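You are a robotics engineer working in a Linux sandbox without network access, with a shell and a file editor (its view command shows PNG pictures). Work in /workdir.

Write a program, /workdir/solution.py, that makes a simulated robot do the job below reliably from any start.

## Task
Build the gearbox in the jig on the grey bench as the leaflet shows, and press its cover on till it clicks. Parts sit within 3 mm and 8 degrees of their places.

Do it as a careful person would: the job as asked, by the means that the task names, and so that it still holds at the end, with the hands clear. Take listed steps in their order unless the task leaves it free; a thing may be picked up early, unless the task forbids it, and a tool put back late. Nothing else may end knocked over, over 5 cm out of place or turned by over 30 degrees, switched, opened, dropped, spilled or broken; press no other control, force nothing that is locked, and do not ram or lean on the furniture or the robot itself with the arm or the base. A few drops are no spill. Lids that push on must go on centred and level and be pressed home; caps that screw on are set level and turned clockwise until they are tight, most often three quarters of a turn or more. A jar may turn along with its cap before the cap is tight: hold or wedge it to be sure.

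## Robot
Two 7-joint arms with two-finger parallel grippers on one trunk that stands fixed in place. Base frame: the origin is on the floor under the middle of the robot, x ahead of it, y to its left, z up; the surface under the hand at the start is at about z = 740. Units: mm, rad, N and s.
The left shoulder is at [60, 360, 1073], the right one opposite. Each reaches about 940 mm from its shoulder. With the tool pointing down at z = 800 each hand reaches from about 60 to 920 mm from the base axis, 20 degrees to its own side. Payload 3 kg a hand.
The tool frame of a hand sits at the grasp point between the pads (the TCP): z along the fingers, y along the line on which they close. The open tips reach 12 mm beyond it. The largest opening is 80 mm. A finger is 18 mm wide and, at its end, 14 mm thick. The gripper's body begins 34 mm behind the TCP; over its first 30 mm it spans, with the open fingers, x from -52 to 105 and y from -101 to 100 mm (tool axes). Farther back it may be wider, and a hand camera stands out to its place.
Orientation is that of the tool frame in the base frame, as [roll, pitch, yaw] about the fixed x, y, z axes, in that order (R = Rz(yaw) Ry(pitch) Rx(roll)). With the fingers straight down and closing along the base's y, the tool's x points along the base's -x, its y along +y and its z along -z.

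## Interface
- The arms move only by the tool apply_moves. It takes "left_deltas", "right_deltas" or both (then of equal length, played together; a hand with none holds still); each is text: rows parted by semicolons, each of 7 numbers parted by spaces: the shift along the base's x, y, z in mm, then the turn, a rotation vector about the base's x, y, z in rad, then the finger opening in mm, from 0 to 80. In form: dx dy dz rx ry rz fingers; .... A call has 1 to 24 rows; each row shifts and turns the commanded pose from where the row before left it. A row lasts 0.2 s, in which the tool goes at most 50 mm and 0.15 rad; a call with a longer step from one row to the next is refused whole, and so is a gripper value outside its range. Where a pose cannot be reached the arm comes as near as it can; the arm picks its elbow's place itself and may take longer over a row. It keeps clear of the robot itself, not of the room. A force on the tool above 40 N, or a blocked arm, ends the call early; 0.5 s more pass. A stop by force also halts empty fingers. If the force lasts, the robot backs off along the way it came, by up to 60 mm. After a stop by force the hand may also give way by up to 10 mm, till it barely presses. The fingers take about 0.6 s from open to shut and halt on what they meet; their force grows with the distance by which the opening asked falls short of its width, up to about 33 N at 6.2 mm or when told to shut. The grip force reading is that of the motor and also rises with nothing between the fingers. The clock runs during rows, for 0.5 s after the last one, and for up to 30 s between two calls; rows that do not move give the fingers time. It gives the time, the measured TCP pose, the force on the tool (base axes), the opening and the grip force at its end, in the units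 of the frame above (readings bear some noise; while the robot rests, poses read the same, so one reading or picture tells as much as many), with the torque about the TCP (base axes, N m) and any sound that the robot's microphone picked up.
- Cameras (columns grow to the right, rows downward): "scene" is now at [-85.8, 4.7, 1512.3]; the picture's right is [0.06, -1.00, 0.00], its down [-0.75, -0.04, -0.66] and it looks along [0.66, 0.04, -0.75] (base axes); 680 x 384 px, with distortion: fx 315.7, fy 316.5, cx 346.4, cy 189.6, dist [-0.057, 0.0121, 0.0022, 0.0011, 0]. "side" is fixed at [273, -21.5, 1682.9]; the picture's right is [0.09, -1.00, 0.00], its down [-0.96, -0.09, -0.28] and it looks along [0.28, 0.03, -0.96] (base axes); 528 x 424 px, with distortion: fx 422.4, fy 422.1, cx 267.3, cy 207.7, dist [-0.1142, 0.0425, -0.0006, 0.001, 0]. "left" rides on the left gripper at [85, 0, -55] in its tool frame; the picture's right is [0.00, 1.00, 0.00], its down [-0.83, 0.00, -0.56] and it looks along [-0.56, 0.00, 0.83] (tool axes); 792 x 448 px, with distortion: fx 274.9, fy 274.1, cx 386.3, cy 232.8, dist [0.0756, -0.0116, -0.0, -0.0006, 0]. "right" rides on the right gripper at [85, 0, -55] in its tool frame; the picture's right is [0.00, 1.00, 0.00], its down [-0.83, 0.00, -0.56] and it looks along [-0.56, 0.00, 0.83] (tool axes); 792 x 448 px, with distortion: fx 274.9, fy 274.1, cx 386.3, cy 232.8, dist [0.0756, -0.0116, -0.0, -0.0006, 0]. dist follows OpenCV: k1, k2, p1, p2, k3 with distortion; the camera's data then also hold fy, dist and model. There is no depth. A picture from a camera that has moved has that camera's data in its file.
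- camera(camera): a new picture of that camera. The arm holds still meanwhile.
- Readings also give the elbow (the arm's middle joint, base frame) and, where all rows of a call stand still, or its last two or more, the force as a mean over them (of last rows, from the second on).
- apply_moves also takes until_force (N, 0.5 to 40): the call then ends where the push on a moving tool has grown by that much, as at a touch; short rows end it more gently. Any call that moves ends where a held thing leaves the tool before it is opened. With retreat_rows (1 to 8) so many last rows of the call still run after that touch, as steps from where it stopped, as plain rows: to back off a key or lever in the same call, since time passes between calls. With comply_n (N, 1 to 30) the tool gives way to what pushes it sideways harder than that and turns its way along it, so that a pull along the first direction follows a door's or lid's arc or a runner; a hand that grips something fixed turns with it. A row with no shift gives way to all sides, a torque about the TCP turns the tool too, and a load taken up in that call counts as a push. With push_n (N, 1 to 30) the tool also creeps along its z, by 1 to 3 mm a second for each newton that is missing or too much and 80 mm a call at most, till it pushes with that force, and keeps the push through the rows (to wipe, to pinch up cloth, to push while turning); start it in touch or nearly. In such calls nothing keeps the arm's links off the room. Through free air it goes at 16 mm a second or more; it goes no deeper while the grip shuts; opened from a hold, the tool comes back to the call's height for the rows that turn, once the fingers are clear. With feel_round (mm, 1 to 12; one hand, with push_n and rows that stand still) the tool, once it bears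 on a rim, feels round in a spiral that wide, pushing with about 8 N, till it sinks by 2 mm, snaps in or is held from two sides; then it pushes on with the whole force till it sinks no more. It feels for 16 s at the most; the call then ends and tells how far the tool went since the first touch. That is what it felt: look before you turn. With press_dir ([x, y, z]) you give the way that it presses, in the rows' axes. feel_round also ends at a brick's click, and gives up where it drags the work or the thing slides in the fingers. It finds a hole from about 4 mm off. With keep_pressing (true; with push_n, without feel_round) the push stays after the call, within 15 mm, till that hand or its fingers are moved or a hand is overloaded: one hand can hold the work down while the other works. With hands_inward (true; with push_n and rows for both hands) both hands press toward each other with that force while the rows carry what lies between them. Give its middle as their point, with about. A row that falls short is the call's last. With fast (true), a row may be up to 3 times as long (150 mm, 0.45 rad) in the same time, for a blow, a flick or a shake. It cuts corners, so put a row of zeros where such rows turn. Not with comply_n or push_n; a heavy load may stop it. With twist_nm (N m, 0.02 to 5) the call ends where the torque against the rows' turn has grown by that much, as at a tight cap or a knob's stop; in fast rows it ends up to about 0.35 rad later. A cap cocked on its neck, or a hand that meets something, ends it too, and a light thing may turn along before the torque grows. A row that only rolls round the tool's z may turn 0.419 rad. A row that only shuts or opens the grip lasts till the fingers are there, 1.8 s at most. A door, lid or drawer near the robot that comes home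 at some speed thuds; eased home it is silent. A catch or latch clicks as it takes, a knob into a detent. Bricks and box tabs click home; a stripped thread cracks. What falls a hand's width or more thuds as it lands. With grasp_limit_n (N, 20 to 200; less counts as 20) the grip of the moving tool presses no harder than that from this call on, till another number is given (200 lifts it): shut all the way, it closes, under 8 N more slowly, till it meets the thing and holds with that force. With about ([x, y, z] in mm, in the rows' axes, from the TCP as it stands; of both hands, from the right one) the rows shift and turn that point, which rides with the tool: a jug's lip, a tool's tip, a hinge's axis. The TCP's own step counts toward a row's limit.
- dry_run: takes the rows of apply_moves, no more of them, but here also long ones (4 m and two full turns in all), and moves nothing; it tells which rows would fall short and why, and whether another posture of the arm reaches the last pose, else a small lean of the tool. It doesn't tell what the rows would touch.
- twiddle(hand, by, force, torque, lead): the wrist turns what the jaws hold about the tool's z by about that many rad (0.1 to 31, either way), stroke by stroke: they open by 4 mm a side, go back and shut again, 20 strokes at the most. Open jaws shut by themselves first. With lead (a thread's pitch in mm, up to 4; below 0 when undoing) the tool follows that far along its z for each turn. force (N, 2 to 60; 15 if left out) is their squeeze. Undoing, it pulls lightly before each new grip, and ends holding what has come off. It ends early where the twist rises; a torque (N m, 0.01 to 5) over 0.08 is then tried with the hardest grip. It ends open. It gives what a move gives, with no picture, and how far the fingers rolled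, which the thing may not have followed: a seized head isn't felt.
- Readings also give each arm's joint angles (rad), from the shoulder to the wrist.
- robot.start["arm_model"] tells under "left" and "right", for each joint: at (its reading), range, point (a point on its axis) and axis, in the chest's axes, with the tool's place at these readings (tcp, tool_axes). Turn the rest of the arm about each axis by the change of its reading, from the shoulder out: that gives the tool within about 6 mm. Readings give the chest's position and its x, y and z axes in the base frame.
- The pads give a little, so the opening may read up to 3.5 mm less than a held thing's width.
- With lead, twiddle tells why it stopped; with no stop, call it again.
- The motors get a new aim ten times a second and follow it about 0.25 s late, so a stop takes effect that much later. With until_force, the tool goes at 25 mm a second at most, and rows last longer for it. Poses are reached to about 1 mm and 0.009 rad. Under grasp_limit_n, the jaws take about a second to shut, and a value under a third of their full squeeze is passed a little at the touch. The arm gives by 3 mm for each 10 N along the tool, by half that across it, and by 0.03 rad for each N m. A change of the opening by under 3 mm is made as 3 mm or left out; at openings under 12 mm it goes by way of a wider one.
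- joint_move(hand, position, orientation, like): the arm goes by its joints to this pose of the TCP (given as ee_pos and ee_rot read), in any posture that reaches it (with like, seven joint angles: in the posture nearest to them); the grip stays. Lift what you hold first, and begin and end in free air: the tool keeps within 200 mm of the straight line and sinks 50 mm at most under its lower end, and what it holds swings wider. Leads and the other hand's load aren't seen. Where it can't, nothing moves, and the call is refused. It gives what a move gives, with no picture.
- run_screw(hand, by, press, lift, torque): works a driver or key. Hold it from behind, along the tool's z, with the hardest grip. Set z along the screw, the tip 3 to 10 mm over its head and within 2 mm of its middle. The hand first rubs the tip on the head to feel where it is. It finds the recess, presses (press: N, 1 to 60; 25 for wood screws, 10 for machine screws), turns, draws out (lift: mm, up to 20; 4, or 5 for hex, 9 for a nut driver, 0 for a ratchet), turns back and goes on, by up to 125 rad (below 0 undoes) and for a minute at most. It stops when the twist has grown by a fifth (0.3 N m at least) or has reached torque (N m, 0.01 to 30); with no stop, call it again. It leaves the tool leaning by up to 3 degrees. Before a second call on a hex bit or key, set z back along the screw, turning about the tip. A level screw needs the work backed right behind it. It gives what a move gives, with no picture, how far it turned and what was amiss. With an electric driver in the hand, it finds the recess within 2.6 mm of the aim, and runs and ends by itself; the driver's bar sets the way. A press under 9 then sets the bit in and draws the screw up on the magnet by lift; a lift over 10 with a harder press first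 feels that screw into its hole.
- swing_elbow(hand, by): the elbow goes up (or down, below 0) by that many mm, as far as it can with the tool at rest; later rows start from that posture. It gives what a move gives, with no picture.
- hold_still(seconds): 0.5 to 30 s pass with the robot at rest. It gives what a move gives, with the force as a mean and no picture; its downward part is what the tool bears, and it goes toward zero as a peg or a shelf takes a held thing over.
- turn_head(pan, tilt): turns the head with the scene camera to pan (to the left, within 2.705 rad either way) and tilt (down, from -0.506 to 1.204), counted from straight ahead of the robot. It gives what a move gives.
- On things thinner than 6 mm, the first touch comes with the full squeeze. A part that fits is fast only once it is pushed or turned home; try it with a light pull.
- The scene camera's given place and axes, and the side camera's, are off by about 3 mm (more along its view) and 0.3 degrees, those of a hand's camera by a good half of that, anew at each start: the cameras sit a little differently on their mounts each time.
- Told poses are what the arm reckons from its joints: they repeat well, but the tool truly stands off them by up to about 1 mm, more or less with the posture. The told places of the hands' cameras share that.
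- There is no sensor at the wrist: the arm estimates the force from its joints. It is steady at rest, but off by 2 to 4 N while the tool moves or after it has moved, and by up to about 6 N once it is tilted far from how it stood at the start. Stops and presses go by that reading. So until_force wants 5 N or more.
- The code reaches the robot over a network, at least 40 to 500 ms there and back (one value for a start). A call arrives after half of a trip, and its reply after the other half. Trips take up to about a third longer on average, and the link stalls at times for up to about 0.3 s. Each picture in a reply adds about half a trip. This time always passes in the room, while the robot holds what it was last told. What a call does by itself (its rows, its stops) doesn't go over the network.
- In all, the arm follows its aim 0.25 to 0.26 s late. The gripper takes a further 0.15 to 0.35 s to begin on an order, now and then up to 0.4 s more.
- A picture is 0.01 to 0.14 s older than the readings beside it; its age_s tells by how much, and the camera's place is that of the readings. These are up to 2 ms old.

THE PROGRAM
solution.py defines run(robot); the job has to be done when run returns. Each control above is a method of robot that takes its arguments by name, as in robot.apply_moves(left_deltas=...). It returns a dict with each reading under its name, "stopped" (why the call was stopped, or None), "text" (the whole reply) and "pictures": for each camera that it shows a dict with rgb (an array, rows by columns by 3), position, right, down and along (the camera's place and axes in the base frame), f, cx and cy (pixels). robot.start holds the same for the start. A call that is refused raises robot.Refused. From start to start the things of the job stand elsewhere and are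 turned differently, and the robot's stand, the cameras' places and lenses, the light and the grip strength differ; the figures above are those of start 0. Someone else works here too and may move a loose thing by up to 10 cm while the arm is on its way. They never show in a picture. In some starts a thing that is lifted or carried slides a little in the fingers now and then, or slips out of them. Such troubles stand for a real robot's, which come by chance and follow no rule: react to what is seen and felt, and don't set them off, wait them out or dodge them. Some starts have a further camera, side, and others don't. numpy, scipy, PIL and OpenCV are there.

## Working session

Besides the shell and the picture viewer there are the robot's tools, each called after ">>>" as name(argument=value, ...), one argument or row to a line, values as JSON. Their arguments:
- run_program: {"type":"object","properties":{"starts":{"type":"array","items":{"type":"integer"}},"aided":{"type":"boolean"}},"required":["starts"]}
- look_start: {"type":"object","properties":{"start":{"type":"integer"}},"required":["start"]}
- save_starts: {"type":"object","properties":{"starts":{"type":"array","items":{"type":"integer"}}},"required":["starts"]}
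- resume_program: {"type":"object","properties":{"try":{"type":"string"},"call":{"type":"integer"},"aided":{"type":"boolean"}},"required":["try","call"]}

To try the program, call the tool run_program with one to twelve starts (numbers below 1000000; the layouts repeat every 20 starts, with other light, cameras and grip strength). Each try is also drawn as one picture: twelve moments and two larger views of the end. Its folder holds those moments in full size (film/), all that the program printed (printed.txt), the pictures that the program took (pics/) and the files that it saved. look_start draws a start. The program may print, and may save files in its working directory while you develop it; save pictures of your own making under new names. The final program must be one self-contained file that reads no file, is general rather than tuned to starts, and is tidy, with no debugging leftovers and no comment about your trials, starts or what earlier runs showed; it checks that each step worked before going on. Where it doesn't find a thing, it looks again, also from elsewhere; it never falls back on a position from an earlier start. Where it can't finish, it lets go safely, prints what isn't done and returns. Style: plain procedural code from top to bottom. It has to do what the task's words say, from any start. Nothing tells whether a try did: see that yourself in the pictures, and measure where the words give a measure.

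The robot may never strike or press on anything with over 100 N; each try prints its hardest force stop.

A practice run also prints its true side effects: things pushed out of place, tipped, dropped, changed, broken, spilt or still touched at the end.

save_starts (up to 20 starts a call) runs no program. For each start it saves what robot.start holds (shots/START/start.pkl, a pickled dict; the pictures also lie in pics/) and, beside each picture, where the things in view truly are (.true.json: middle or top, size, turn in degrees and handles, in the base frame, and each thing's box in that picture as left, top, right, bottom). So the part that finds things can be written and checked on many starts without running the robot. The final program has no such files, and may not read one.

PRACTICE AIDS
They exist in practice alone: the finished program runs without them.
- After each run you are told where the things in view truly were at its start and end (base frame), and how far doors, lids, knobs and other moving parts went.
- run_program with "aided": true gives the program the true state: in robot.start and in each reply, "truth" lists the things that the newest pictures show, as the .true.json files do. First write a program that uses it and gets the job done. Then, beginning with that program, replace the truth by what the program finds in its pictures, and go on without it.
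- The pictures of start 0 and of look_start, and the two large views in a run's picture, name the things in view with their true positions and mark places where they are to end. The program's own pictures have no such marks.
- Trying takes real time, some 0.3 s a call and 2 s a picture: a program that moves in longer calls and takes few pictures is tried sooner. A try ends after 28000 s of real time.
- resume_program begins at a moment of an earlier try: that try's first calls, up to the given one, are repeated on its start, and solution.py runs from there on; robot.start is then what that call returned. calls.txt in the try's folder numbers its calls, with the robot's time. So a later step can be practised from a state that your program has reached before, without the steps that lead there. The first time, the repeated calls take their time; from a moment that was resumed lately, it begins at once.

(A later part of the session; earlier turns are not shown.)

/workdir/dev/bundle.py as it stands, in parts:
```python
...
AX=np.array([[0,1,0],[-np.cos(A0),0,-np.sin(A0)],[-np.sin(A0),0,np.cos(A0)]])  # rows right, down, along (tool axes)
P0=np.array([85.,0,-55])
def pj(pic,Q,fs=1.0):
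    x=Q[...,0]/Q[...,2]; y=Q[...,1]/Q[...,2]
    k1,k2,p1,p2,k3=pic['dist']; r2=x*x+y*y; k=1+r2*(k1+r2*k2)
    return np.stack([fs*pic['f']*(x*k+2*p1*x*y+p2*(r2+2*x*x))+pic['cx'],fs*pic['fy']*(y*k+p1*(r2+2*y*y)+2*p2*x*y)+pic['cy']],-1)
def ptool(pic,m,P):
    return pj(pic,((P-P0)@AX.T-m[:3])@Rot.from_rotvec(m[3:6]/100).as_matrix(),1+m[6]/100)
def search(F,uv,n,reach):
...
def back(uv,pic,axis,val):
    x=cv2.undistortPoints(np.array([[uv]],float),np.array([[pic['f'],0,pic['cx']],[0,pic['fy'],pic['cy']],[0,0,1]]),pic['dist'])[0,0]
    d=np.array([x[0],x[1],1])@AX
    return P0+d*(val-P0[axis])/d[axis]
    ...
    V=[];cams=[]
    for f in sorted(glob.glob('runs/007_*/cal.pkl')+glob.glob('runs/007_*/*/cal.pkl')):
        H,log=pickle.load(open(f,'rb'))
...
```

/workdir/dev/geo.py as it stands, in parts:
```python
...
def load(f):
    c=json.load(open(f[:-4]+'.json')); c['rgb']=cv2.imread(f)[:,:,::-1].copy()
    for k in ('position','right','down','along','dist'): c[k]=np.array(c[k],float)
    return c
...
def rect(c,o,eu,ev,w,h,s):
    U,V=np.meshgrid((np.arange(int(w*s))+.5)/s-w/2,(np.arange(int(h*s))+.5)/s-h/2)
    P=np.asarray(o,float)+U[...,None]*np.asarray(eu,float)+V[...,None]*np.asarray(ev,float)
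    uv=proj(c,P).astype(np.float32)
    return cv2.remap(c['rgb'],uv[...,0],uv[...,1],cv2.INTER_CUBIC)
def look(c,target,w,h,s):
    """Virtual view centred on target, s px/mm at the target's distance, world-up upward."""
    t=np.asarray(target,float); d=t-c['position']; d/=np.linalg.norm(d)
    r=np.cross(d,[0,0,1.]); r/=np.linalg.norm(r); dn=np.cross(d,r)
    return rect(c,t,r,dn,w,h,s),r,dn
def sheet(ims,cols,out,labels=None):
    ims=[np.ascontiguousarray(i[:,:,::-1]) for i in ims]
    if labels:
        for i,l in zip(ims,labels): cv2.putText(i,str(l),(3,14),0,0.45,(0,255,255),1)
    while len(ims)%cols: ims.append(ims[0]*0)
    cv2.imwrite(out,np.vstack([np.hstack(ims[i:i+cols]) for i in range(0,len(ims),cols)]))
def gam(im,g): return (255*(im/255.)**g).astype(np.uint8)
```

```bash
cd /workdir; cat > dev/bundle2.py <<'E'
import sys; sys.path.insert(0,'dev')
from bundle import *
V=[];cams=[]
for f in sorted(glob.glob('runs/007_*/cal.pkl')):
    H,log=pickle.load(open(f,'rb'))
    for h,tag,t,R,gap,pic in log:
        if (f,h) not in cams: cams.append((f,h))
        im=pic['rgb'].astype(np.float32)
        F=-np.log(im.mean(2)+30)*100 if 0 else (-im.mean(2) if tag=='gap' else im[...,0]-im[...,1])
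        V.append(dict(c=cams.index((f,h)),tag=tag,t=t,R=R,gap=gap,pic=pic,H=H,F=F))
px=dict(A=(252.4,308.6,8.8),B=(282.4,308.6,8.5),F=(288.4,328.9,-3),G=(287.4,338.9,-6),Hh=(285.3,346.7,-8),J=(280.6,358.4,-8.5),K=(274.3,377,-8.5),L=(249.6,378.6,-8.8),M=(234.3,347.4,8.8),N=(231.1,347,8.8))
names=list(px); W0=[]
for k,(u,v,x) in px.items():
    p=back((u-3.7,v+2.5),V[0]['pic'],0,x); p=P0+(p-P0)*1.03; W0.append([p[0],-p[1]-40,p[2]])
W0=np.array(W0); print(W0)
segs=[('A','B',8),('F','G',3),('G','Hh',2),('J','K',5),('K','L',7),('L','M',7),('N','A',9)]
si=np.concatenate([[names.index(a)]*n for a,b,n in segs]); sj=np.concatenate([[names.index(b)]*n for a,b,n in segs])
sf=np.concatenate([np.linspace(.15,.85,n) for a,b,n in segs])[:,None]
def fpts(W,gap,e=0):
    P=W[si]*(1-sf-e)+W[sj]*(sf+e)+[0,gap/2,0]
    return np.vstack([P*[1,-1,1],P])
def hsegs(d):
    u0,u1,u2,w1,w2,z=d; S=[]
    for s in (1,-1):
        S+=[((u0+2,s*w1),(-30,s*w1),(0,s),10),((-12,s*w1),(-2,s*w1),(0,s),5),((u1+4,s*w2),(40,s*w2),(0,s),10),((u0,s*6.5),(u0,s*10.5),(-1,0),4),((u2,s*5.5),(u2,s*8.3),(1,0),4),((u1,s*10.2),(u1,s*11.2),(1,0),2)]
    P=np.vstack([np.linspace(a,b,n) for a,b,_,n in S]); N=np.vstack([[o]*n for a,b,o,n in S])
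    return np.c_[P[:,1],-P[:,0],np.full(len(P),z)],np.c_[N[:,1],-N[:,0],np.zeros(len(N))]
D0=np.array([-54.9,17.4,54.9,11.9,9.6,6.0])
nc=len(cams); hv=[v for v in V if v['tag']!='gap']
for i,v in enumerate(hv): v['k']=i
def unpack(x):
    a=nc*7;b=a+W0.size;c=b+6
    return x[:a].reshape(nc,7),x[a:b].reshape(-1,3),x[b:c],x[c:].reshape(-1,6)
def pred(v,x,e=0):
    M,W,D,K=unpack(x)
    if v['tag']=='gap': return ptool(v['pic'],M[v['c']],fpts(W,v['gap'],e))
    P,N=hsegs(D); k=K[v['k']]
    if e: P=P+np.cross([0,0,1],N)*e
    return ptool(v['pic'],M[v['c']],(P+v['H']-v['t']-k[:3])@(Rot.from_rotvec(k[3:]/100).as_matrix()@v['R']))
x=np.r_[np.zeros(nc*7),W0.ravel(),D0,np.zeros(len(hv)*6)]; x0=x.copy()
sig=np.r_[np.tile([2,2,4,.5,.5,.5,3],nc),np.full(W0.size,1.5),[1,1,1,1,1,.3],np.tile([.5,.5,.5,.15,.15,.15],len(hv))]
for it,reach in enumerate((12,8,4,2.5,2)):
    for v in V:
        uv=pred(v,x); t=pred(v,x,.01)-uv; t/=np.linalg.norm(t,axis=1)[:,None]; n=np.stack([t[:,1],-t[:,0]],1)
        if v['tag']=='gap':
            n[len(n)//2:]*=-1; ok=np.ones(len(n),bool)&(v['gap']>10)
        else:
            P,N=hsegs(unpack(x)[2]); cam=v['t']+v['R']@P0; d=P+v['H']-cam
            ok=(d*N).sum(1)/np.linalg.norm(d,axis=1)>.08
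            o=ptool(v['pic'],unpack(x)[0][v['c']],(P+N*.3+v['H']-v['t'])@v['R'])-ptool(v['pic'],unpack(x)[0][v['c']],(P+v['H']-v['t'])@v['R'])
            n*=np.sign((o*n).sum(1))[:,None]
            ok&=(uv[:,0]>10)&(uv[:,0]<782)&(uv[:,1]>10)&(uv[:,1]<438)&~((uv[:,1]>298)&(np.abs(uv[:,0]-386)>90))
        s,g=search(v['F'],uv,n,reach); ok&=g>(8 if v['tag']=='gap' else 15)
        v['m']=(uv+n*s[:,None],n,ok)
    def res(x): return np.concatenate([(((pred(v,x)-v['m'][0])*v['m'][1]).sum(1)/.25)[v['m'][2]] for v in V]+[(x-x0)/sig*1.0])
    def res2(x):
        r=res(x); k=len(x); c=max(reach-1.5,.5)*4; r[:-k]=np.sign(r[:-k])*c*np.sqrt(np.log1p((r[:-k]/c)**2)); return r
    r=least_squares(res2,x,max_nfev=6); x=r.x
    rr=res(x)[:-len(x)]*.25; print(it,len(rr),np.median(np.abs(rr)))
M,W,D,K=unpack(x); print(M); print(dict(zip(names,W.round(2).tolist()))); print(D); print(K[:,:3].reshape(nc,-1)); print(K[:,3:].std(0))
pickle.dump((cams,M,W,D,K),open('dev/bundle.pkl','wb'))
E
time python3 dev/bundle2.py
```

```text
[[  6.51   8.39  11.33]
 [  6.2   -1.84  11.38]
 [ -5.64  -1.52  11.72]
 [ -8.73  -1.22   9.64]
 [-10.79  -0.63   7.81]
 [-11.31  -0.23   3.58]
 [-11.31  -0.38  -2.99]
 [-11.61   7.87  -3.12]
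 [  6.51   7.55  -3.36]
 [  6.51   8.57  -3.19]]
0 2858 0.1875714737918559
1 2843 0.15274949953831474
2 2767 0.11934620531035124
3 2764 0.09091595501176197
4 2848 0.08396579436909014
[[ 1.44 -1.24  3.47 -0.41  0.07 -0.01 -0.06]
 [-1.21 -0.23 -2.74 -0.06 -0.31  0.06  0.3 ]
 [-0.89 -1.54 -1.06 -0.07  0.29  0.03  0.29]
 [-0.77 -1.03  0.35  0.01  0.18  0.1   0.07]
 [-0.69  1.1   6.53  0.18  0.26  0.15  0.2 ]
 [ 0.47 -0.54  3.16  0.06 -0.44  0.03  0.04]]
{'A': [8.43, 9.36, 10.22], 'B': [8.85, 7.44, 10.03], 'F': [-7.18, -0.0, 11.98], 'G': [-9.42, 0.39, 9.78], 'Hh': [-10.99, -0.61, 5.46], 'J': [-9.03, -0.12, 3.93], 'K': [-9.18, 0.07, -4.64], 'L': [-8.41, 7.93, -5.24], 'M': [6.57, 7.88, -5.32], 'N': [8.59, 9.34, -4.19]}
[-54.88  17.33  54.69  12.     9.36   5.66]
[[ 0.35 -0.27  0.73  0.46 -0.08  0.24  0.58 -0.48  0.33  0.48 -0.48  0.26  0.49 -0.33  0.72  0.39 -0.21  0.59]
 [-0.53 -0.21  0.06 -0.15  0.1  -0.24 -0.31 -0.27 -0.11 -0.27 -0.18 -0.29 -0.31 -0.4  -0.09 -0.12 -0.2  -0.2 ]
 [-0.19  0.9  -0.06 -0.32  0.63 -0.54  0.33  0.76 -0.62  0.09  0.92 -0.61 -0.14  0.94  0.19  0.18  0.43  0.1 ]
 [-0.38 -0.1   0.21 -0.36 -0.2  -0.33 -0.3  -0.56  0.27 -0.32 -0.05 -0.2  -0.2   0.01 -0.07 -0.32 -0.14 -0.31]
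 [-0.03 -0.01  0.24 -0.07  0.38 -0.13 -0.02 -0.19 -0.13  0.28  0.21  0.01 -0.03  0.15  0.25 -0.03  0.15  0.33]
 [-0.08 -0.13  0.28  0.07 -0.17  0.11  0.08 -0.17 -0.12  0.08 -0.11 -0.05  0.32 -0.14  0.23  0.09 -0.53 -0.09]]
[0.05 0.03 0.07]
real	1m21.365s
user	1m26.920s
sys	0m0.276s
```

```bash
cd /workdir; cat > dev/shape.py <<'E'
import sys; sys.path.insert(0,'/workdir/dev')
import numpy as np, cv2, pickle, glob
from scipy.spatial import ConvexHull
from scipy.spatial.transform import Rotation as Rot
from scipy.optimize import least_squares
import geo
from bundle import AX,P0,pj,search
np.set_printoptions(precision=2,suppress=True,linewidth=160)
def box(x0,x1,y0,y1,z0,z1): return np.array([[x,y,z] for x in (x0,x1) for y in (y0,y1) for z in (z0,z1)],float)
def rod(ax,a0,a1,r,c=(0,0,0),n=24,flat=99):
    a=(np.arange(n)+.5)*2*np.pi/n; P=np.array([[e,r*np.cos(t),np.clip(r*np.sin(t),-flat,flat)] for e in (a0,a1) for t in a])
    return (P if ax=='x' else P[:,[1,0,2]])+c
def maps(rgb):
    im=rgb.astype(np.float32); R,G,B=im[...,0],im[...,1],im[...,2]; L=im.mean(2)
    return dict(blue=B-R,green=G-(R+B)/2,yellow=(R+G)/2-B,orange=R-G,black=-L,white=B,steel=L)
def mkview(f,m):
    c=geo.load(f); A=np.array([c['right'],c['down'],c['along']]); u,s,vt=np.linalg.svd(A); A=u@vt
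    c['at']=c['position']+m[:3]@A; c['axes']=Rot.from_rotvec(m[3:6]/100).as_matrix().T@A
    c['maps']=maps(c['rgb']); c['position']=c['at']; c['right'],c['down'],c['along']=c['axes']; return c
def project(v,P): return pj(v,(P-v['at'])@v['axes'].T)
def hits(eqs,o,D):
    best=np.full(len(D),np.inf); who=np.full(len(D),-1)
    for k,E in enumerate(eqs):
        den=D@E[:,:3].T; num=-(E[:,:3]@o+E[:,3]); t=num/np.where(np.abs(den)<1e-12,1e-12,den)
        a=np.where(den<0,t,-np.inf).max(1); b=np.where(den>=0,t,np.inf).min(1)
        h=(a<b)&(a<best); best[h]=a[h]; who[h]=k
    return who
def contour(model,R,t,v,sp=.6):
    o=(v['at']-t)@R; eqs=[ConvexHull(V).equations for _,V in model]; out=[]
    for k,(col,V) in enumerate(model):
        idx=cv2.convexHull(project(v,V@R.T+t).astype(np.float32),returnPoints=False).ravel()
        for i,j in zip(idx,np.roll(idx,-1)):
            L=np.linalg.norm(V[i]-V[j]); n=max(1,int(L/sp))
            n3=np.cross(V[j]-V[i],V[i]-o); n3/=np.linalg.norm(n3); n3*=np.sign(n3@(V[i]-V.mean(0)))
            for f in (np.arange(n)+.5)/n: out.append([k,i,j,f,*(V[i]*(1-f)+V[j]*f),*n3])
    out=np.array(out); P,N=out[:,4:7],out[:,7:]; k=out[:,0].astype(int)
    cols=np.array([c for c,_ in model]+['']); ins=hits(eqs,o,P-.05*N-o); o1=hits(eqs,o,P+.1*N-o); o2=hits(eqs,o,P+.6*N-o)
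    ok=(ins==k)&(cols[o1]!=cols[k])&(cols[o1]==cols[o2])
    return out[ok],cols[k][ok],cols[o1][ok]
def pts(model,S):
    off=np.cumsum([0]+[len(V) for _,V in model]); A=np.vstack([V for _,V in model]); k=off[S[:,0].astype(int)]
    return A[k+S[:,1].astype(int)]*(1-S[:,3:4])+A[k+S[:,2].astype(int)]*S[:,3:4]
def fit(mk,d0,R0,t0,views,sd=1.0,reaches=(8,5,3,2,2,2),sv=.3,sr=10):
    n=len(d0); x=np.r_[d0,np.zeros(6+3*len(views))]; x0=x.copy(); sig=np.r_[np.ones(n)*sd,[5]*3,np.ones(3)*sr,[sv]*3*len(views)]
    def st(x,i): return Rot.from_rotvec(np.radians(x[n+3:n+6])).as_matrix()@R0,t0+x[n:n+3]+x[n+6+3*i:n+9+3*i]
    for it,reach in enumerate(reaches):
        M=[]; model=mk(*x[:n]); sg=sig.copy()
        if it<2: sg[:n]=.02
        for i,v in enumerate(views):
            R,t=st(x,i); S,ci,co=contour(model,R,t,v); uv=project(v,S[:,4:7]@R.T+t); nn=project(v,(S[:,4:7]+.01*S[:,7:])@R.T+t)-uv
            e=project(v,(S[:,4:7]+.01*np.cross(S[:,7:],S[:,4:7]-(v['at']-t)@R)/100)@R.T+t)-uv; e/=np.linalg.norm(e,axis=1)[:,None]; nn-=e*(nn*e).sum(1)[:,None]; nn/=np.linalg.norm(nn,axis=1)[:,None]
            s=np.zeros(len(S)); g=s.copy()
            for a,b in set(zip(ci,co)):
                m=(ci==a)&(co==b)
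                if a=='steel' and b=='':
                    s1,g1=search(v['maps'][a],uv[m],nn[m],reach); s2,g2=search(-v['maps'][a],uv[m],nn[m],reach); s[m]=np.where(g1>g2,s1,s2); g[m]=np.maximum(g1,g2)
                else: s[m],g[m]=search(v['maps'][a] if a!='steel' else -v['maps'][b],uv[m],nn[m],reach)
            ok=(g>8)&(uv[:,1]>4)&(uv[:,1]<440)&(uv[:,0]>4)&(uv[:,0]<786)
            M.append((S[ok],(uv+nn*s[:,None])[ok],nn[ok]))
        def res(x):
            model=mk(*x[:n]); r=[]
            for i,(v,(S,q,nn)) in enumerate(zip(views,M)):
                R,t=st(x,i); r.append(((project(v,pts(model,S)@R.T+t)-q)*nn).sum(1))
            r=np.concatenate(r); c=max(.5,reach/3)
            return np.r_[np.sign(r)*c*np.sqrt(np.log1p((r/c)**2))/1.0,(x-x0)/sg]
        x=least_squares(res,x,max_nfev=8).x
    R,t=Rot.from_rotvec(np.radians(x[n+3:n+6])).as_matrix()@R0,t0+x[n:n+3]
    print('dims',x[:n],'t',t,'rpy',Rot.from_matrix(R).as_euler('xyz',degrees=True),'res',np.median(np.abs(res(x)[:-len(x)])).round(2))
    ims=[]
    for i,v in enumerate(views):
        R,t=st(x,i); S,_,_=contour(mk(*x[:n]),R,t,v,.3); W=S[:,4:7]@R.T+t; ext=np.abs(S[:,4:7]).max()*2.3; s=260/ext
        im,r,dn=geo.look(v,t,ext,ext,s); im=geo.gam(cv2.resize(im,(260,260)),.7); d=t-v['at']; Q=W-v['at']; Q=Q*(d@d)/(Q@d)[:,None]-d
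        for a,b in zip(Q@r*s+129.5,Q@dn*s+129.5):
            if 0<=a<259 and 0<=b<259: im[int(round(b)),int(round(a))]=(255,0,255)
        ims.append(im)
    return x[:n],ims
def E(r,p,y): return Rot.from_euler('xyz',[r,p,y],degrees=True).as_matrix()
if __name__=='__main__':
    m15=np.array([-1.21,-0.23,-2.74,-0.06,-0.31,0.06])
    fs=sorted(glob.glob('runs/006_start15/pics/0*_right.png'))[1:]
    W=lambda idx:[mkview(fs[i],m15) for i in idx]
    out=[]
    gear=lambda col,*p:[('steel',rod('y',-10,10,.75,n=12))]+[(col,rod('y',a,b,r)) for a,b,r in p]
    out+=fit(lambda a,b,c,r1,r2:gear('blue',(a,b,r1),(b,c,r2)),[-7.7,-4.8,-2.2,2.3,4.7],E(0,0,-90),np.array([575,197,760.]),W((8,13,14)))[1]
    out+=fit(lambda a,b,c,d,r1,r2,r3:gear('green',(a,b,r1),(b,c,r2),(c,d,r3)),[-7.9,-4.7,-1.5,4.8,5.6,3,3.9],E(0,0,-90),np.array([575,113,760.]),W((9,15,16)))[1]
    out+=fit(lambda a,b,c,r1,r2:gear('yellow',(a,b,r1),(b,c,r2)),[-6,4,6.7,3.1,6.6],E(26,0,37),np.array([649,150,745.]),W((10,11,12)))[1]
    out+=fit(lambda a,b,c,d,e,r,fl,r2:[('blue',rod('x',a,b,r,flat=fl,n=36)),('steel',rod('x',b,c,r,flat=fl,n=36)),('steel',rod('x',d,e,r2))],[-15.5,-11.5,9.5,11.5,16,10,7.5,2.4],E(0,0,33),np.array([518,-28,747.5]),W((6,7,21,22,23,31)),sd=np.array([1,1,1,1,.01,1,1,1]))[1]
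    out+=fit(lambda r,a,b,c,w,w2,zb,zt,zm,zh:[('white',rod('x',-15,a,r)),('white',box(a,b,-w,w,zb,zt)),('white',box(b,c,-w2,w2,zb,zm)),('white',box(c,15,-w2,w2,zb,zh))],[3.6,0,4,12,3.8,3,-3.6,3.6,0,3.6],E(0,0,90),np.array([575,-160,757.]),W((4,5,20,24,30)))[1]
    fs=sorted(glob.glob('runs/005_start14/pics/0*_right.png'))[1:10]
    def lever(hx,r,hw,w,z0,z1,x0,x1,xh,zh,l0,l1,zl): return [('black',rod('y',-hw,hw,r,(hx,0,0))),('black',box(x0,x1,-w,w,z0,z1)),('black',box(xh,x1,-w,w,z0,zh)),('black',box(l0,l1,-w,w,zl,0))]
    out+=fit(lever,[0,3.3,3,1.7,-1.7,1.7,-8.5,18.5,15,7.5,-1.7,1.7,-9],E(0,25,118),np.array([515,-244,748.5]),[mkview(f,np.zeros(6)) for f in fs],sd=np.r_[.01,[1]*12],sv=1,reaches=(10,8,5,3,2,2))[1]
    geo.sheet(out,6,'/tmp/a.png')
E
time python3 dev/shape.py
```

```text
dims [-7.53 -4.62 -2.48  2.38  4.97] t [575.27 196.27 760.39] rpy [  0.28  -9.34 -89.79] res 0.25
dims [-7.58 -5.19 -1.52  4.58  5.91  3.09  4.  ] t [575.44 112.22 760.39] rpy [  0.57  -6.15 -89.97] res 0.22
dims [-5.3   4.02  6.17  3.18  6.96] t [649.21 148.86 744.79] rpy [20.94  3.99 32.56] res 0.16
dims [-14.87 -10.7    9.72  11.98  16.     9.92   7.45   2.64] t [517.32 -28.83 746.9 ] rpy [-0.02  0.16 32.75] res 0.3
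dims [ 3.91  0.05  4.   12.63  3.3   3.25 -3.77  3.42 -0.21  2.5 ] t [ 575.54 -161.11  756.78] rpy [ 2.64  0.2  90.12] res 0.22
dims [ 0.    3.74  3.25  1.75 -1.76  1.78 -8.46 18.63 14.26  7.93 -1.79  1.79 -9.48] t [ 514.36 -242.46  745.81] rpy [ -0.64  24.22 117.78] res 0.16
real	0m9.785s
user	0m14.692s
sys	0m0.264s
```

View /tmp/a.png

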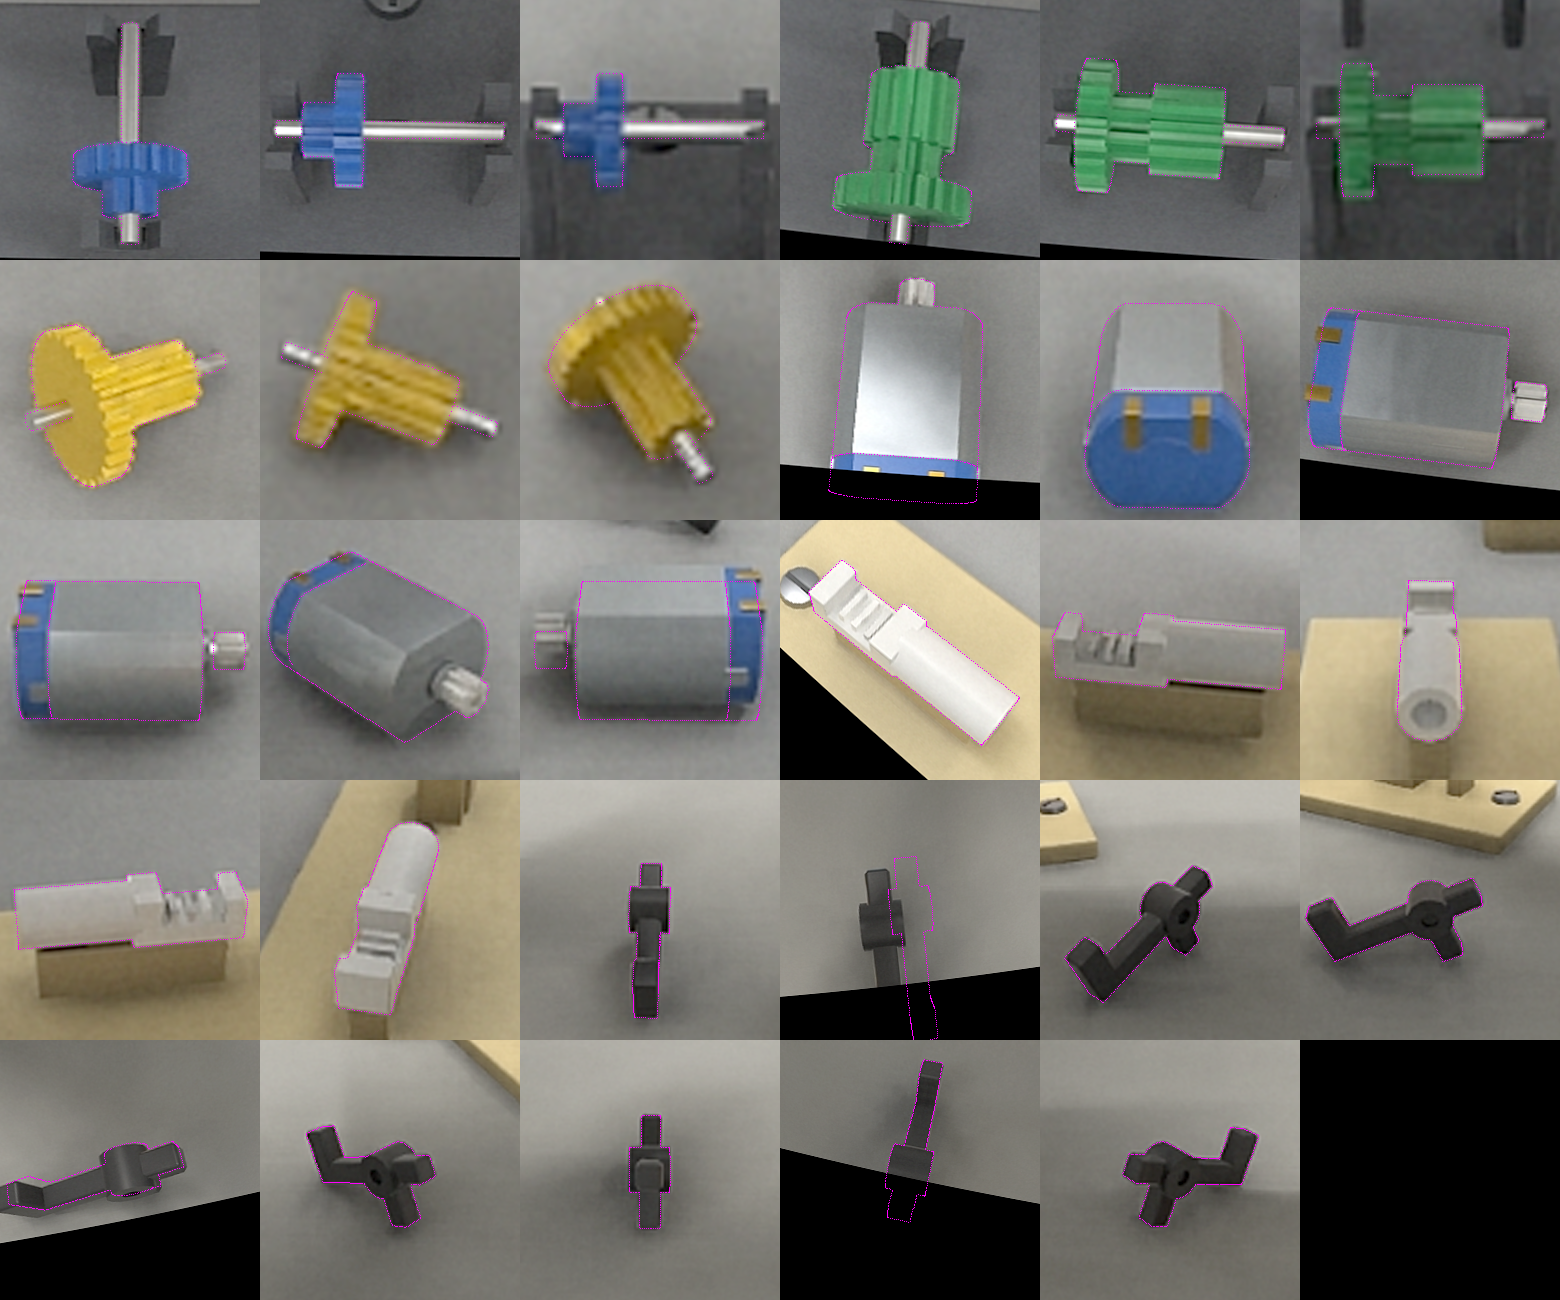

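```bash
cd /workdir; cat > /tmp/r.py <<'E'
import sys; sys.path.insert(0,'/workdir/dev')
from shape import *
from geo import rect,sheet
P='runs/006_start15/pics/%s_right.png'
m15=np.array([-1.21,-0.23,-2.74,-0.06,-0.31,0.06])
def enh(im):
    g=im[...,0]*.5+im[...,1]*1.0; g=cv2.createCLAHE(3,(8,2)).apply(np.clip(g,0,255).astype(np.uint8)); return cv2.cvtColor(g,8)
ims=[]; s=13; H=np.array([615-.55,-20-.85,759.9])
for n in ('007','009','062'):
    c=mkview(P%n,m15)
    im=enh(rect(c,H,[0,-1,0],[-1,0,0],120,28,s))
    for u in range(-55,56,5):
        x=int((u+60)*s); cv2.line(im,(x,0),(x,10),(255,0,0)); cv2.putText(im,str(u),(x-8,22),0,.4,(255,0,0))
    for v in range(-12,13,2):
        y=int((14-v)*s); cv2.line(im,(0,y),(10,y),(255,0,0)); cv2.putText(im,str(v),(12,y+4),0,.4,(255,0,0))
    ims.append(im); print(c['at']-H)
for n,v in (('011',8.7),):
    c=mkview(P%n,m15); print(c['at']-H)
    im=enh(rect(c,H+[v,0,-4],[0,-1,0],[0,0,-1],120,20,s))
    for z in range(-12,6,2):
        y=int((6-z)*s); cv2.line(im,(0,y),(10,y),(255,0,0)); cv2.putText(im,str(z),(12,y+4),0,.4,(255,0,0))
    ims.append(im)
sheet(ims,1,'/tmp/a.png')
E
python3 /tmp/r.py
```

```text
[-17.5   -2.16  67.41]
[-18.18 -36.76  67.43]
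[ 19.59 -19.04  67.32]
[-82.38   8.54  67.73]
```

View /tmp/a.png

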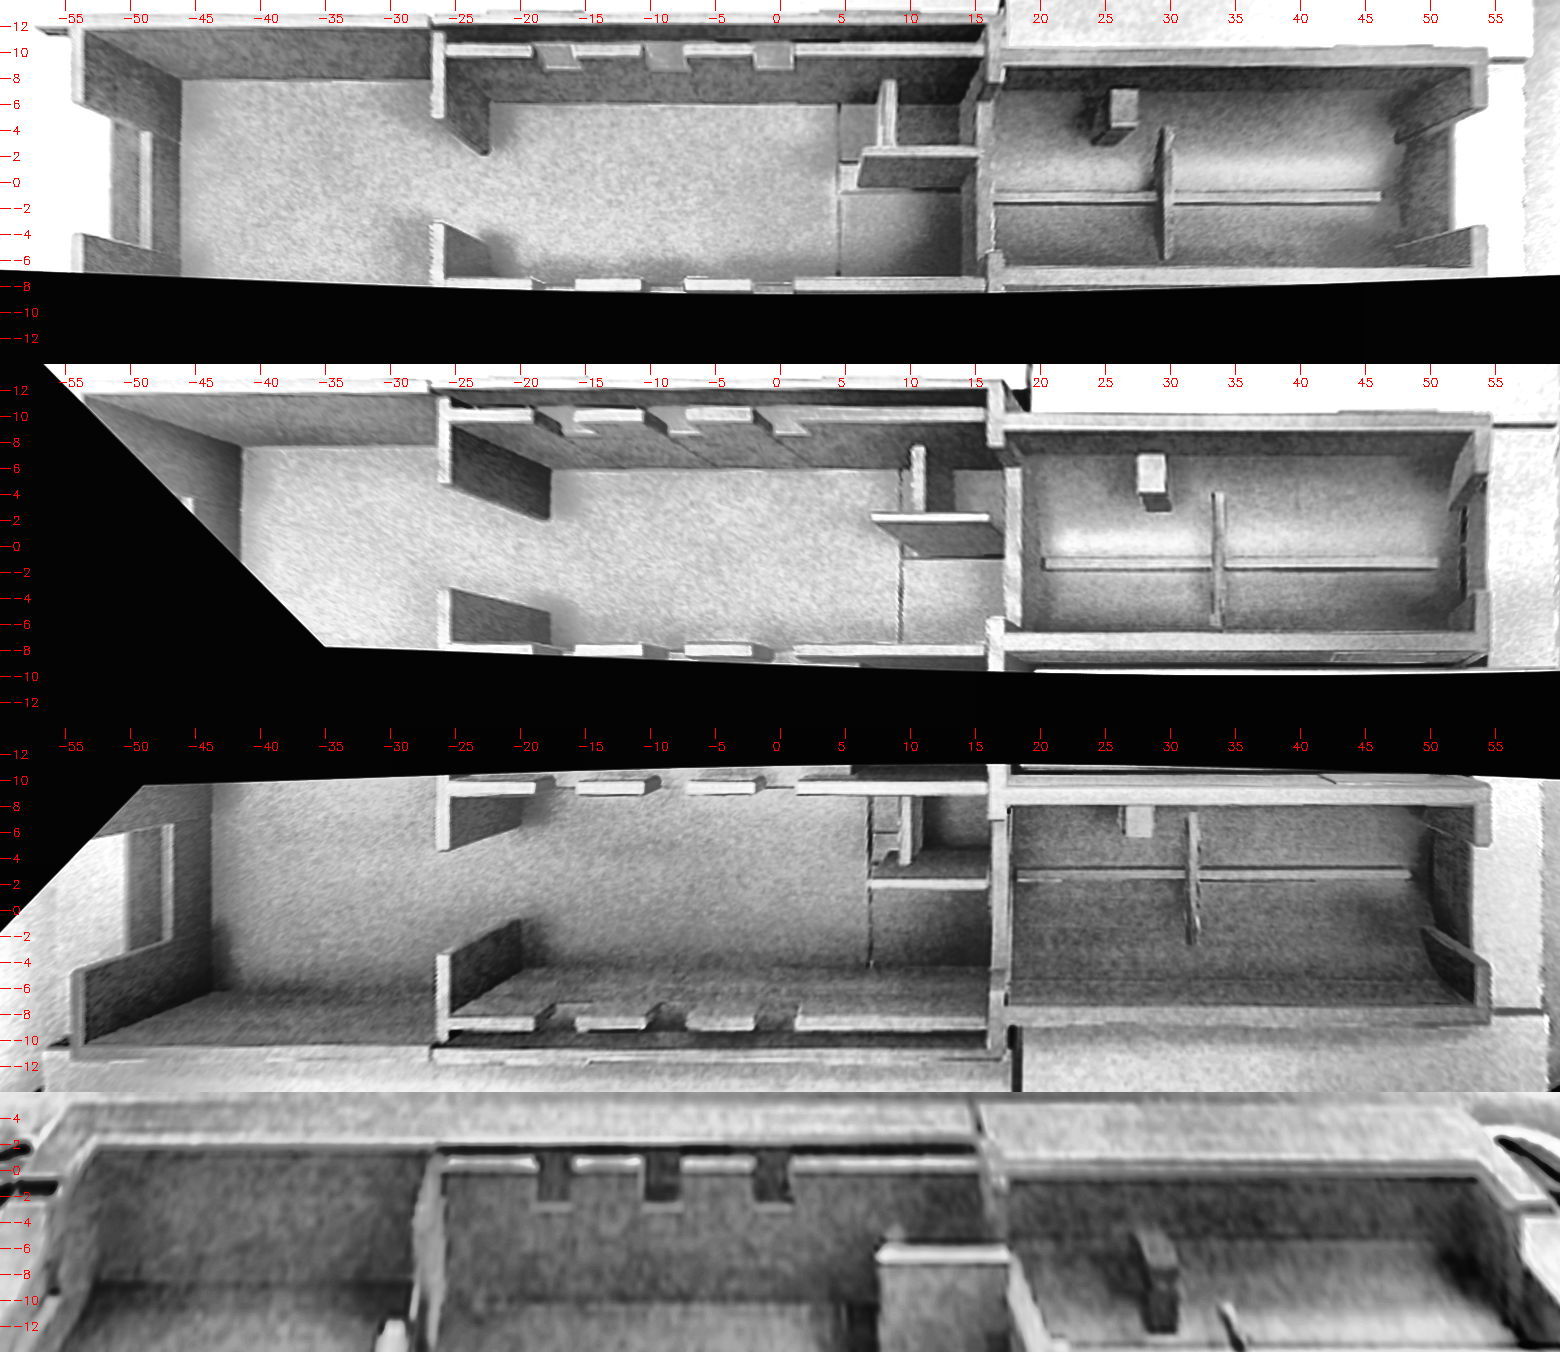

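```bash
cd /workdir; cat > dev/core.py <<'E'
import cv2
import numpy as np
from scipy.spatial import ConvexHull
from scipy.spatial.transform import Rotation


# ---------------------------------------------------------------- frames

def shift(x=0.0, y=0.0, z=0.0):
    frame = np.eye(4)
    frame[:3, 3] = x, y, z
    return frame


def spin(vector):
    frame = np.eye(4)
    frame[:3, :3] = Rotation.from_rotvec(vector).as_matrix()
    return frame


def turn(axis, degrees):
    return spin(np.radians(degrees) * np.eye(3)["xyz".index(axis)])


def inverse(frame):
    return np.linalg.inv(frame)


def carry(frame, points):
    return np.asarray(points, float) @ frame[:3, :3].T + frame[:3, 3]


def nudged(frame, step):
    """The frame shifted by step[:3] (mm) and turned by step[3:] (rad) in its own axes."""
    return frame @ shift(*step[:3]) @ spin(step[3:])


def difference(frame, other):
    """The step that nudges frame to other."""
    between = inverse(frame) @ other
    return np.r_[between[:3, 3], Rotation.from_matrix(between[:3, :3]).as_rotvec()]


def unit(vectors):
    return vectors / np.maximum(np.linalg.norm(vectors, axis=-1, keepdims=True), 1e-9)


def heading(vector):
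    return np.degrees(np.arctan2(vector[1], vector[0]))


# ---------------------------------------------------------------- shapes

def solid(colour, corners):
    """A convex piece of a model. Pieces without a colour only hide what is behind them."""
    planes = np.unique(ConvexHull(corners).equations.round(6), axis=0)
    return {"colour": colour, "corners": corners, "planes": planes}


def block(colour, xs, ys, zs):
    return solid(colour, np.array([[x, y, z] for x in xs for y in ys for z in zs], float))


def rod(colour, axis, ends, radius, flat=99.0, sides=20):
    angles = (np.arange(sides) + 0.5) * 2 * np.pi / sides
    corners = np.array([[end, radius * np.cos(a), np.clip(radius * np.sin(a), -flat, flat)]
                        for end in ends for a in angles])
    return solid(colour, corners if axis == "x" else corners[:, [1, 0, 2]])


def gear(colour, *wheels):
    return [rod(colour, "y", ends, radius) for ends, radius in wheels] + [rod("steel", "y", (-10, 10), 0.75, sides=8)]


def placed(model, frame):
    """The model's pieces, moved by frame."""
    back = inverse(frame)
    return [{"colour": piece["colour"], "corners": carry(frame, piece["corners"]), "planes": piece["planes"] @ back}
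            for piece in model]


def both_sides(colour, xs, ys, zs):
    return [block(colour, xs, side * np.array(ys), zs) for side in (1, -1)]


MODELS = {
    "motor": [rod("blue", "x", (-14.9, -10.7), 10, 7.5, 32), rod("steel", "x", (-10.7, 9.7), 10, 7.5, 32),
              rod("steel", "x", (12, 16), 2.6, sides=12)],
    "crown gear": gear("yellow", ((4.0, 6.2), 6.9), ((-5.3, 4.0), 3.2)),
    "spur gear": gear("blue", ((-4.7, -2.4), 4.9), ((-7.5, -4.7), 2.4)),
    "cam gear": gear("green", ((-7.6, -5.1), 5.85), ((-5.1, -1.5), 3.1), ((-1.5, 4.6), 4.0)),
    "plunger": [rod("white", "x", (-15, 0), 3.8), block("white", (0, 4), (-3.4, 3.4), (-3.7, 3.5)),
                block("white", (4, 12.6), (-3.25, 3.25), (-3.7, -0.2)),
                block("white", (12.6, 15), (-3.25, 3.25), (-3.7, 2.7))],
    "lever": [rod("black", "y", (-3.2, 3.2), 3.65), block("black", (-8.5, 18.6), (-1.75, 1.75), (-1.75, 1.75)),
              block("black", (14.3, 18.6), (-1.75, 1.75), (0, 7.9)),
              block("black", (-1.8, 1.8), (-1.75, 1.75), (-9.4, 0))],
    "cover": [block("orange", (-54.8, 17.4), (-12, 12), (0, 9)), block("orange", (17.4, 54.8), (-9.4, 9.4), (0, 9))],
}

# The housing's frame lies in the middle of its rim: x toward the narrow end, z up.
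HOUSING = (both_sides("orange", (-54.8, 17.4), (10.8, 12), (-12, 0))
           + both_sides("orange", (17.4, 54.8), (8.1, 9.4), (-12, 0))
           + both_sides("orange", (-54.8, -53.6), (5, 12), (-12, 0))
           + both_sides("orange", (53.6, 54.8), (4.7, 9.4), (-12, 0))
           + both_sides("orange", (16.1, 17.4), (6.5, 12), (-12, 0))
           + [block("orange", (-54.7, 54.7), (-9.3, 9.3), (-12, -4.5))])
JIG = [block("", (-66, 66), (-24, 24), (-12, -4))]


# ---------------------------------------------------------------- cameras

DOWN = turn("y", 180)
TIP = 12.0
MOUNT = shift(85, 0, -55) @ turn("y", -34.2) @ turn("z", 90)

# Corners of the black pad of a finger as the hand's camera sees them: y counts from the pad's face.
PAD = np.array([[8.43, 9.36, 10.22], [8.85, 7.44, 10.03]])


def project(view, points):
    local = carry(view["from_world"], points)
    depth = np.maximum(local[..., 2], 1.0)
    x, y = local[..., 0] / depth, local[..., 1] / depth
    k1, k2, p1, p2, k3 = view["dist"]
    r2 = np.minimum(x * x + y * y, 4.0)
    k = 1 + r2 * (k1 + r2 * (k2 + r2 * k3))
    return np.stack([view["f"] * (x * k + 2 * p1 * x * y + p2 * (r2 + 2 * x * x)) + view["cx"],
                     view["fy"] * (y * k + p1 * (r2 + 2 * y * y) + 2 * p2 * x * y) + view["cy"]], -1)


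def in_picture(view, pixels, margin=3):
    rows, columns = view["rgb"].shape[:2]
    return np.all((pixels >= margin) & (pixels < [columns - margin, rows - margin]), axis=-1)


def sample(image, pixels):
    pixels = pixels.astype(np.float32)
    return cv2.remap(image, pixels[..., 0], pixels[..., 1], cv2.INTER_CUBIC)


def fingers(gap):
    return (both_sides("", (-9.3, 9.3), (gap / 2 - 0.2, gap / 2 + 14), (-5.5, 12.2))
            + both_sides("", (-11, 11), (gap / 2 + 4, gap / 2 + 28), (-34, -5.5)))


def make_view(picture, camera, blockers=()):
    view = {key: picture[key] for key in ("rgb", "f", "fy", "cx", "cy", "dist")}
    view.update(camera=camera, from_world=inverse(camera), blockers=list(blockers), maps={})
    return view


COLOUR_WEIGHTS = {"blue": (-1, 0, 1), "green": (-0.5, 1, -0.5), "yellow": (0.5, 0.5, -1), "orange": (1, -1, 0),
                  "black": (-1 / 3, -1 / 3, -1 / 3), "white": (0, 0, 1), "steel": (1 / 3, 1 / 3, 1 / 3)}


def colour_map(view, colour):
    """A picture that is brighter on things of this colour than around them."""
    if colour not in view["maps"]:
        view["maps"][colour] = view["rgb"].astype(np.float32) @ np.array(COLOUR_WEIGHTS[colour], np.float32)
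    return view["maps"][colour]


def find_edges(image, pixels, normals, reach, sign=1):
    """Where the image drops most along each normal (sign 0: changes most): offsets in pixels, and the drops."""
    steps = np.arange(-reach - 1.5, reach + 1.6, 0.5)
    line = pixels[:, None] + steps[None, :, None] * normals[:, None]
    across = normals[:, None, ::-1] * [-1, 1]
    profile = sum(sample(image, line + k * across) for k in (-1, 0, 1)) / 3
    drop = (profile[:, :-4] + profile[:, 1:-3] - profile[:, 3:-1] - profile[:, 4:]) / 2
    drop = sign * drop if sign else np.abs(drop)
    steps = steps[2:-2]
    best = np.argmax((drop * np.exp(-0.5 * (steps / (1.2 * reach)) ** 2))[:, 1:-1], axis=1) + 1
    before, peak, after = (drop[np.arange(len(pixels)), best + k] for k in (-1, 0, 1))
    fine = np.clip(0.5 * (before - after) / np.minimum(before - 2 * peak + after, -1e-6), -1, 1)
    return steps[best] + 0.5 * fine, peak


def first_hits(pieces, origin, rays):
    """The index of the piece that each ray meets first, or -1."""
    nearest, which = np.full(len(rays), np.inf), np.full(len(rays), -1)
    for index, piece in enumerate(pieces):
        planes = piece["planes"]
        slope = rays @ planes[:, :3].T
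        reach = -(planes[:, :3] @ origin + planes[:, 3]) / np.where(np.abs(slope) < 1e-12, 1e-12, slope)
        enter = np.where(slope < 0, reach, -np.inf).max(axis=1)
        hit = (enter < np.where(slope >= 0, reach, np.inf).min(axis=1)) & (enter > 0) & (enter < nearest)
        nearest[hit], which[hit] = enter[hit], index
    return which


def outline(model, frame, view, around, spacing):
    """Points along the model's visible outline: places, normals in the picture, colours inside and outside."""
    pieces = placed(model, frame) + view["blockers"] + list(around)
    eye = view["camera"][:3, 3]
    starts, ends, owners = [], [], []
    for index, piece in enumerate(pieces[:len(model)]):
        if piece["colour"]:
            ring = cv2.convexHull(project(view, piece["corners"]).astype(np.float32), returnPoints=False).ravel()
            starts.append(piece["corners"][ring])
            ends.append(piece["corners"][np.roll(ring, -1)])
            owners += [index] * len(ring)
    starts, ends, owners = np.vstack(starts), np.vstack(ends), np.array(owners)
    lengths = np.linalg.norm(ends - starts, axis=1)
    marks = np.arange(spacing / 2, lengths.sum(), spacing)
    edge = np.searchsorted(np.cumsum(lengths), marks)
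    along = unit(ends - starts)[edge]
    points = ends[edge] - along * (np.cumsum(lengths)[edge] - marks)[:, None]
    owners = owners[edge]
    middles = np.array([piece["corners"].mean(axis=0) for piece in pieces[:len(model)]])
    outward = unit(np.cross(along, points - eye))
    outward *= np.sign(np.sum(outward * (points - middles[owners]), axis=1))[:, None]
    inside, beside, beyond = first_hits(
        pieces, eye, np.vstack([points + step * outward - eye for step in (-0.05, 0.1, 0.6)])).reshape(3, -1)
    colours = np.array([piece["colour"] for piece in pieces] + [""])
    pixels = project(view, points)
    keep = ((inside == owners) & (colours[beside] != colours[owners]) & (colours[beside] == colours[beyond])
            & in_picture(view, pixels))
    normals = unit(project(view, points + 0.01 * along) - pixels)[:, ::-1] * [-1, 1]
    normals *= np.sign(np.sum(normals * (project(view, points + 0.01 * outward) - pixels), axis=1))[:, None]
    return points[keep], normals[keep], colours[owners][keep], colours[beside][keep]


def edge_misfits(model, frame, view, around, reach, spacing):
    """For each outline point: how far off its edge is seen (px), how sure that is, and how a nudge moves it."""
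    points, normals, inner, outer = outline(model, frame, view, around, spacing)
    pixels = project(view, points)
    misfits, weights = np.zeros(len(points)), np.zeros(len(points))
    for colour, other in set(zip(inner, outer)):
        chosen = (inner == colour) & (outer == other)
        if colour != "steel":
            image, sign, trust = colour_map(view, colour), 1, 1.0
        elif other == "blue":
            image, sign, trust = colour_map(view, other), -1, 1.0
        else:
            image, sign, trust = colour_map(view, colour), 0, 0.5
        misfits[chosen], drops = find_edges(image, pixels[chosen], normals[chosen], reach, sign)
        weights[chosen] = trust * np.clip((drops - 5) / 12, 0, 1)
    local = carry(inverse(frame), points)
    slopes = np.stack([np.sum(normals * (project(view, carry(nudged(frame, step), local)) - pixels), axis=1) / 1e-3
                       for step in 1e-3 * np.eye(6)], axis=1)
    return misfits, weights, slopes, inner != "steel"


def fit(model, guess, views, leeway, reaches=(6, 4, 2.5, 2, 2), around=(), spacing=0.6, start=None):
    """Lays the model's outline on the edges in the views.

    leeway: how far the frame may differ from the guess along (mm) and about (degrees) its own axes.
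    Returns the frame and the share of the outline that lies on edges.
    """
    stiffness = np.diag(1 / (np.array(leeway, float) * np.r_[1, 1, 1, np.radians([1, 1, 1])]) ** 2)
    frame, share = guess if start is None else start, 0.0
    for reach in reaches:
        misfits, weights, slopes, coloured = map(np.concatenate, zip(*[
            edge_misfits(model, frame, view, around, reach, spacing) for view in views]))
        if coloured.sum() < 8:
            return frame, 0.0
        drift, step = difference(guess, frame), np.zeros(6)
        for width in (reach, reach / 2, reach / 4):
            trust = weights / (1 + ((misfits - slopes @ step) / width) ** 2)
            step = np.linalg.solve(slopes.T * trust @ slopes + stiffness, slopes.T * trust @ misfits - stiffness @ drift)
        frame = nudged(frame, step)
        share = np.mean((weights * (np.abs(misfits - slopes @ step) < 1.0))[coloured])
    return frame, share
E
python3 - <<'E'
import pickle,numpy as np
cams,M,W,D,K=pickle.load(open('/workdir/dev/bundle.pkl','rb'))
names=['A','B','F','G','Hh','J','K','L','M','N']
segs=[('A','B',8),('F','G',3),('G','Hh',2),('J','K',5),('K','L',7),('L','M',7),('N','A',9)]
for a,b,n in segs:
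    p,q=W[names.index(a)],W[names.index(b)]
    print(a,b,(p*.85+q*.15).round(2),(p*.15+q*.85).round(2))
E
```

```text
A B [ 8.49  9.07 10.19] [ 8.79  7.73 10.06]
F G [-7.52  0.06 11.65] [-9.08  0.33 10.11]
G Hh [-9.65  0.24  9.13] [-10.76  -0.46   6.11]
J K [-9.06 -0.09  2.65] [-9.15  0.04 -3.35]
K L [-9.06  1.25 -4.73] [-8.53  6.75 -5.15]
L M [-6.17  7.92 -5.25] [ 4.32  7.89 -5.31]
N A [ 8.57  9.34 -2.03] [8.45 9.36 8.06]
```

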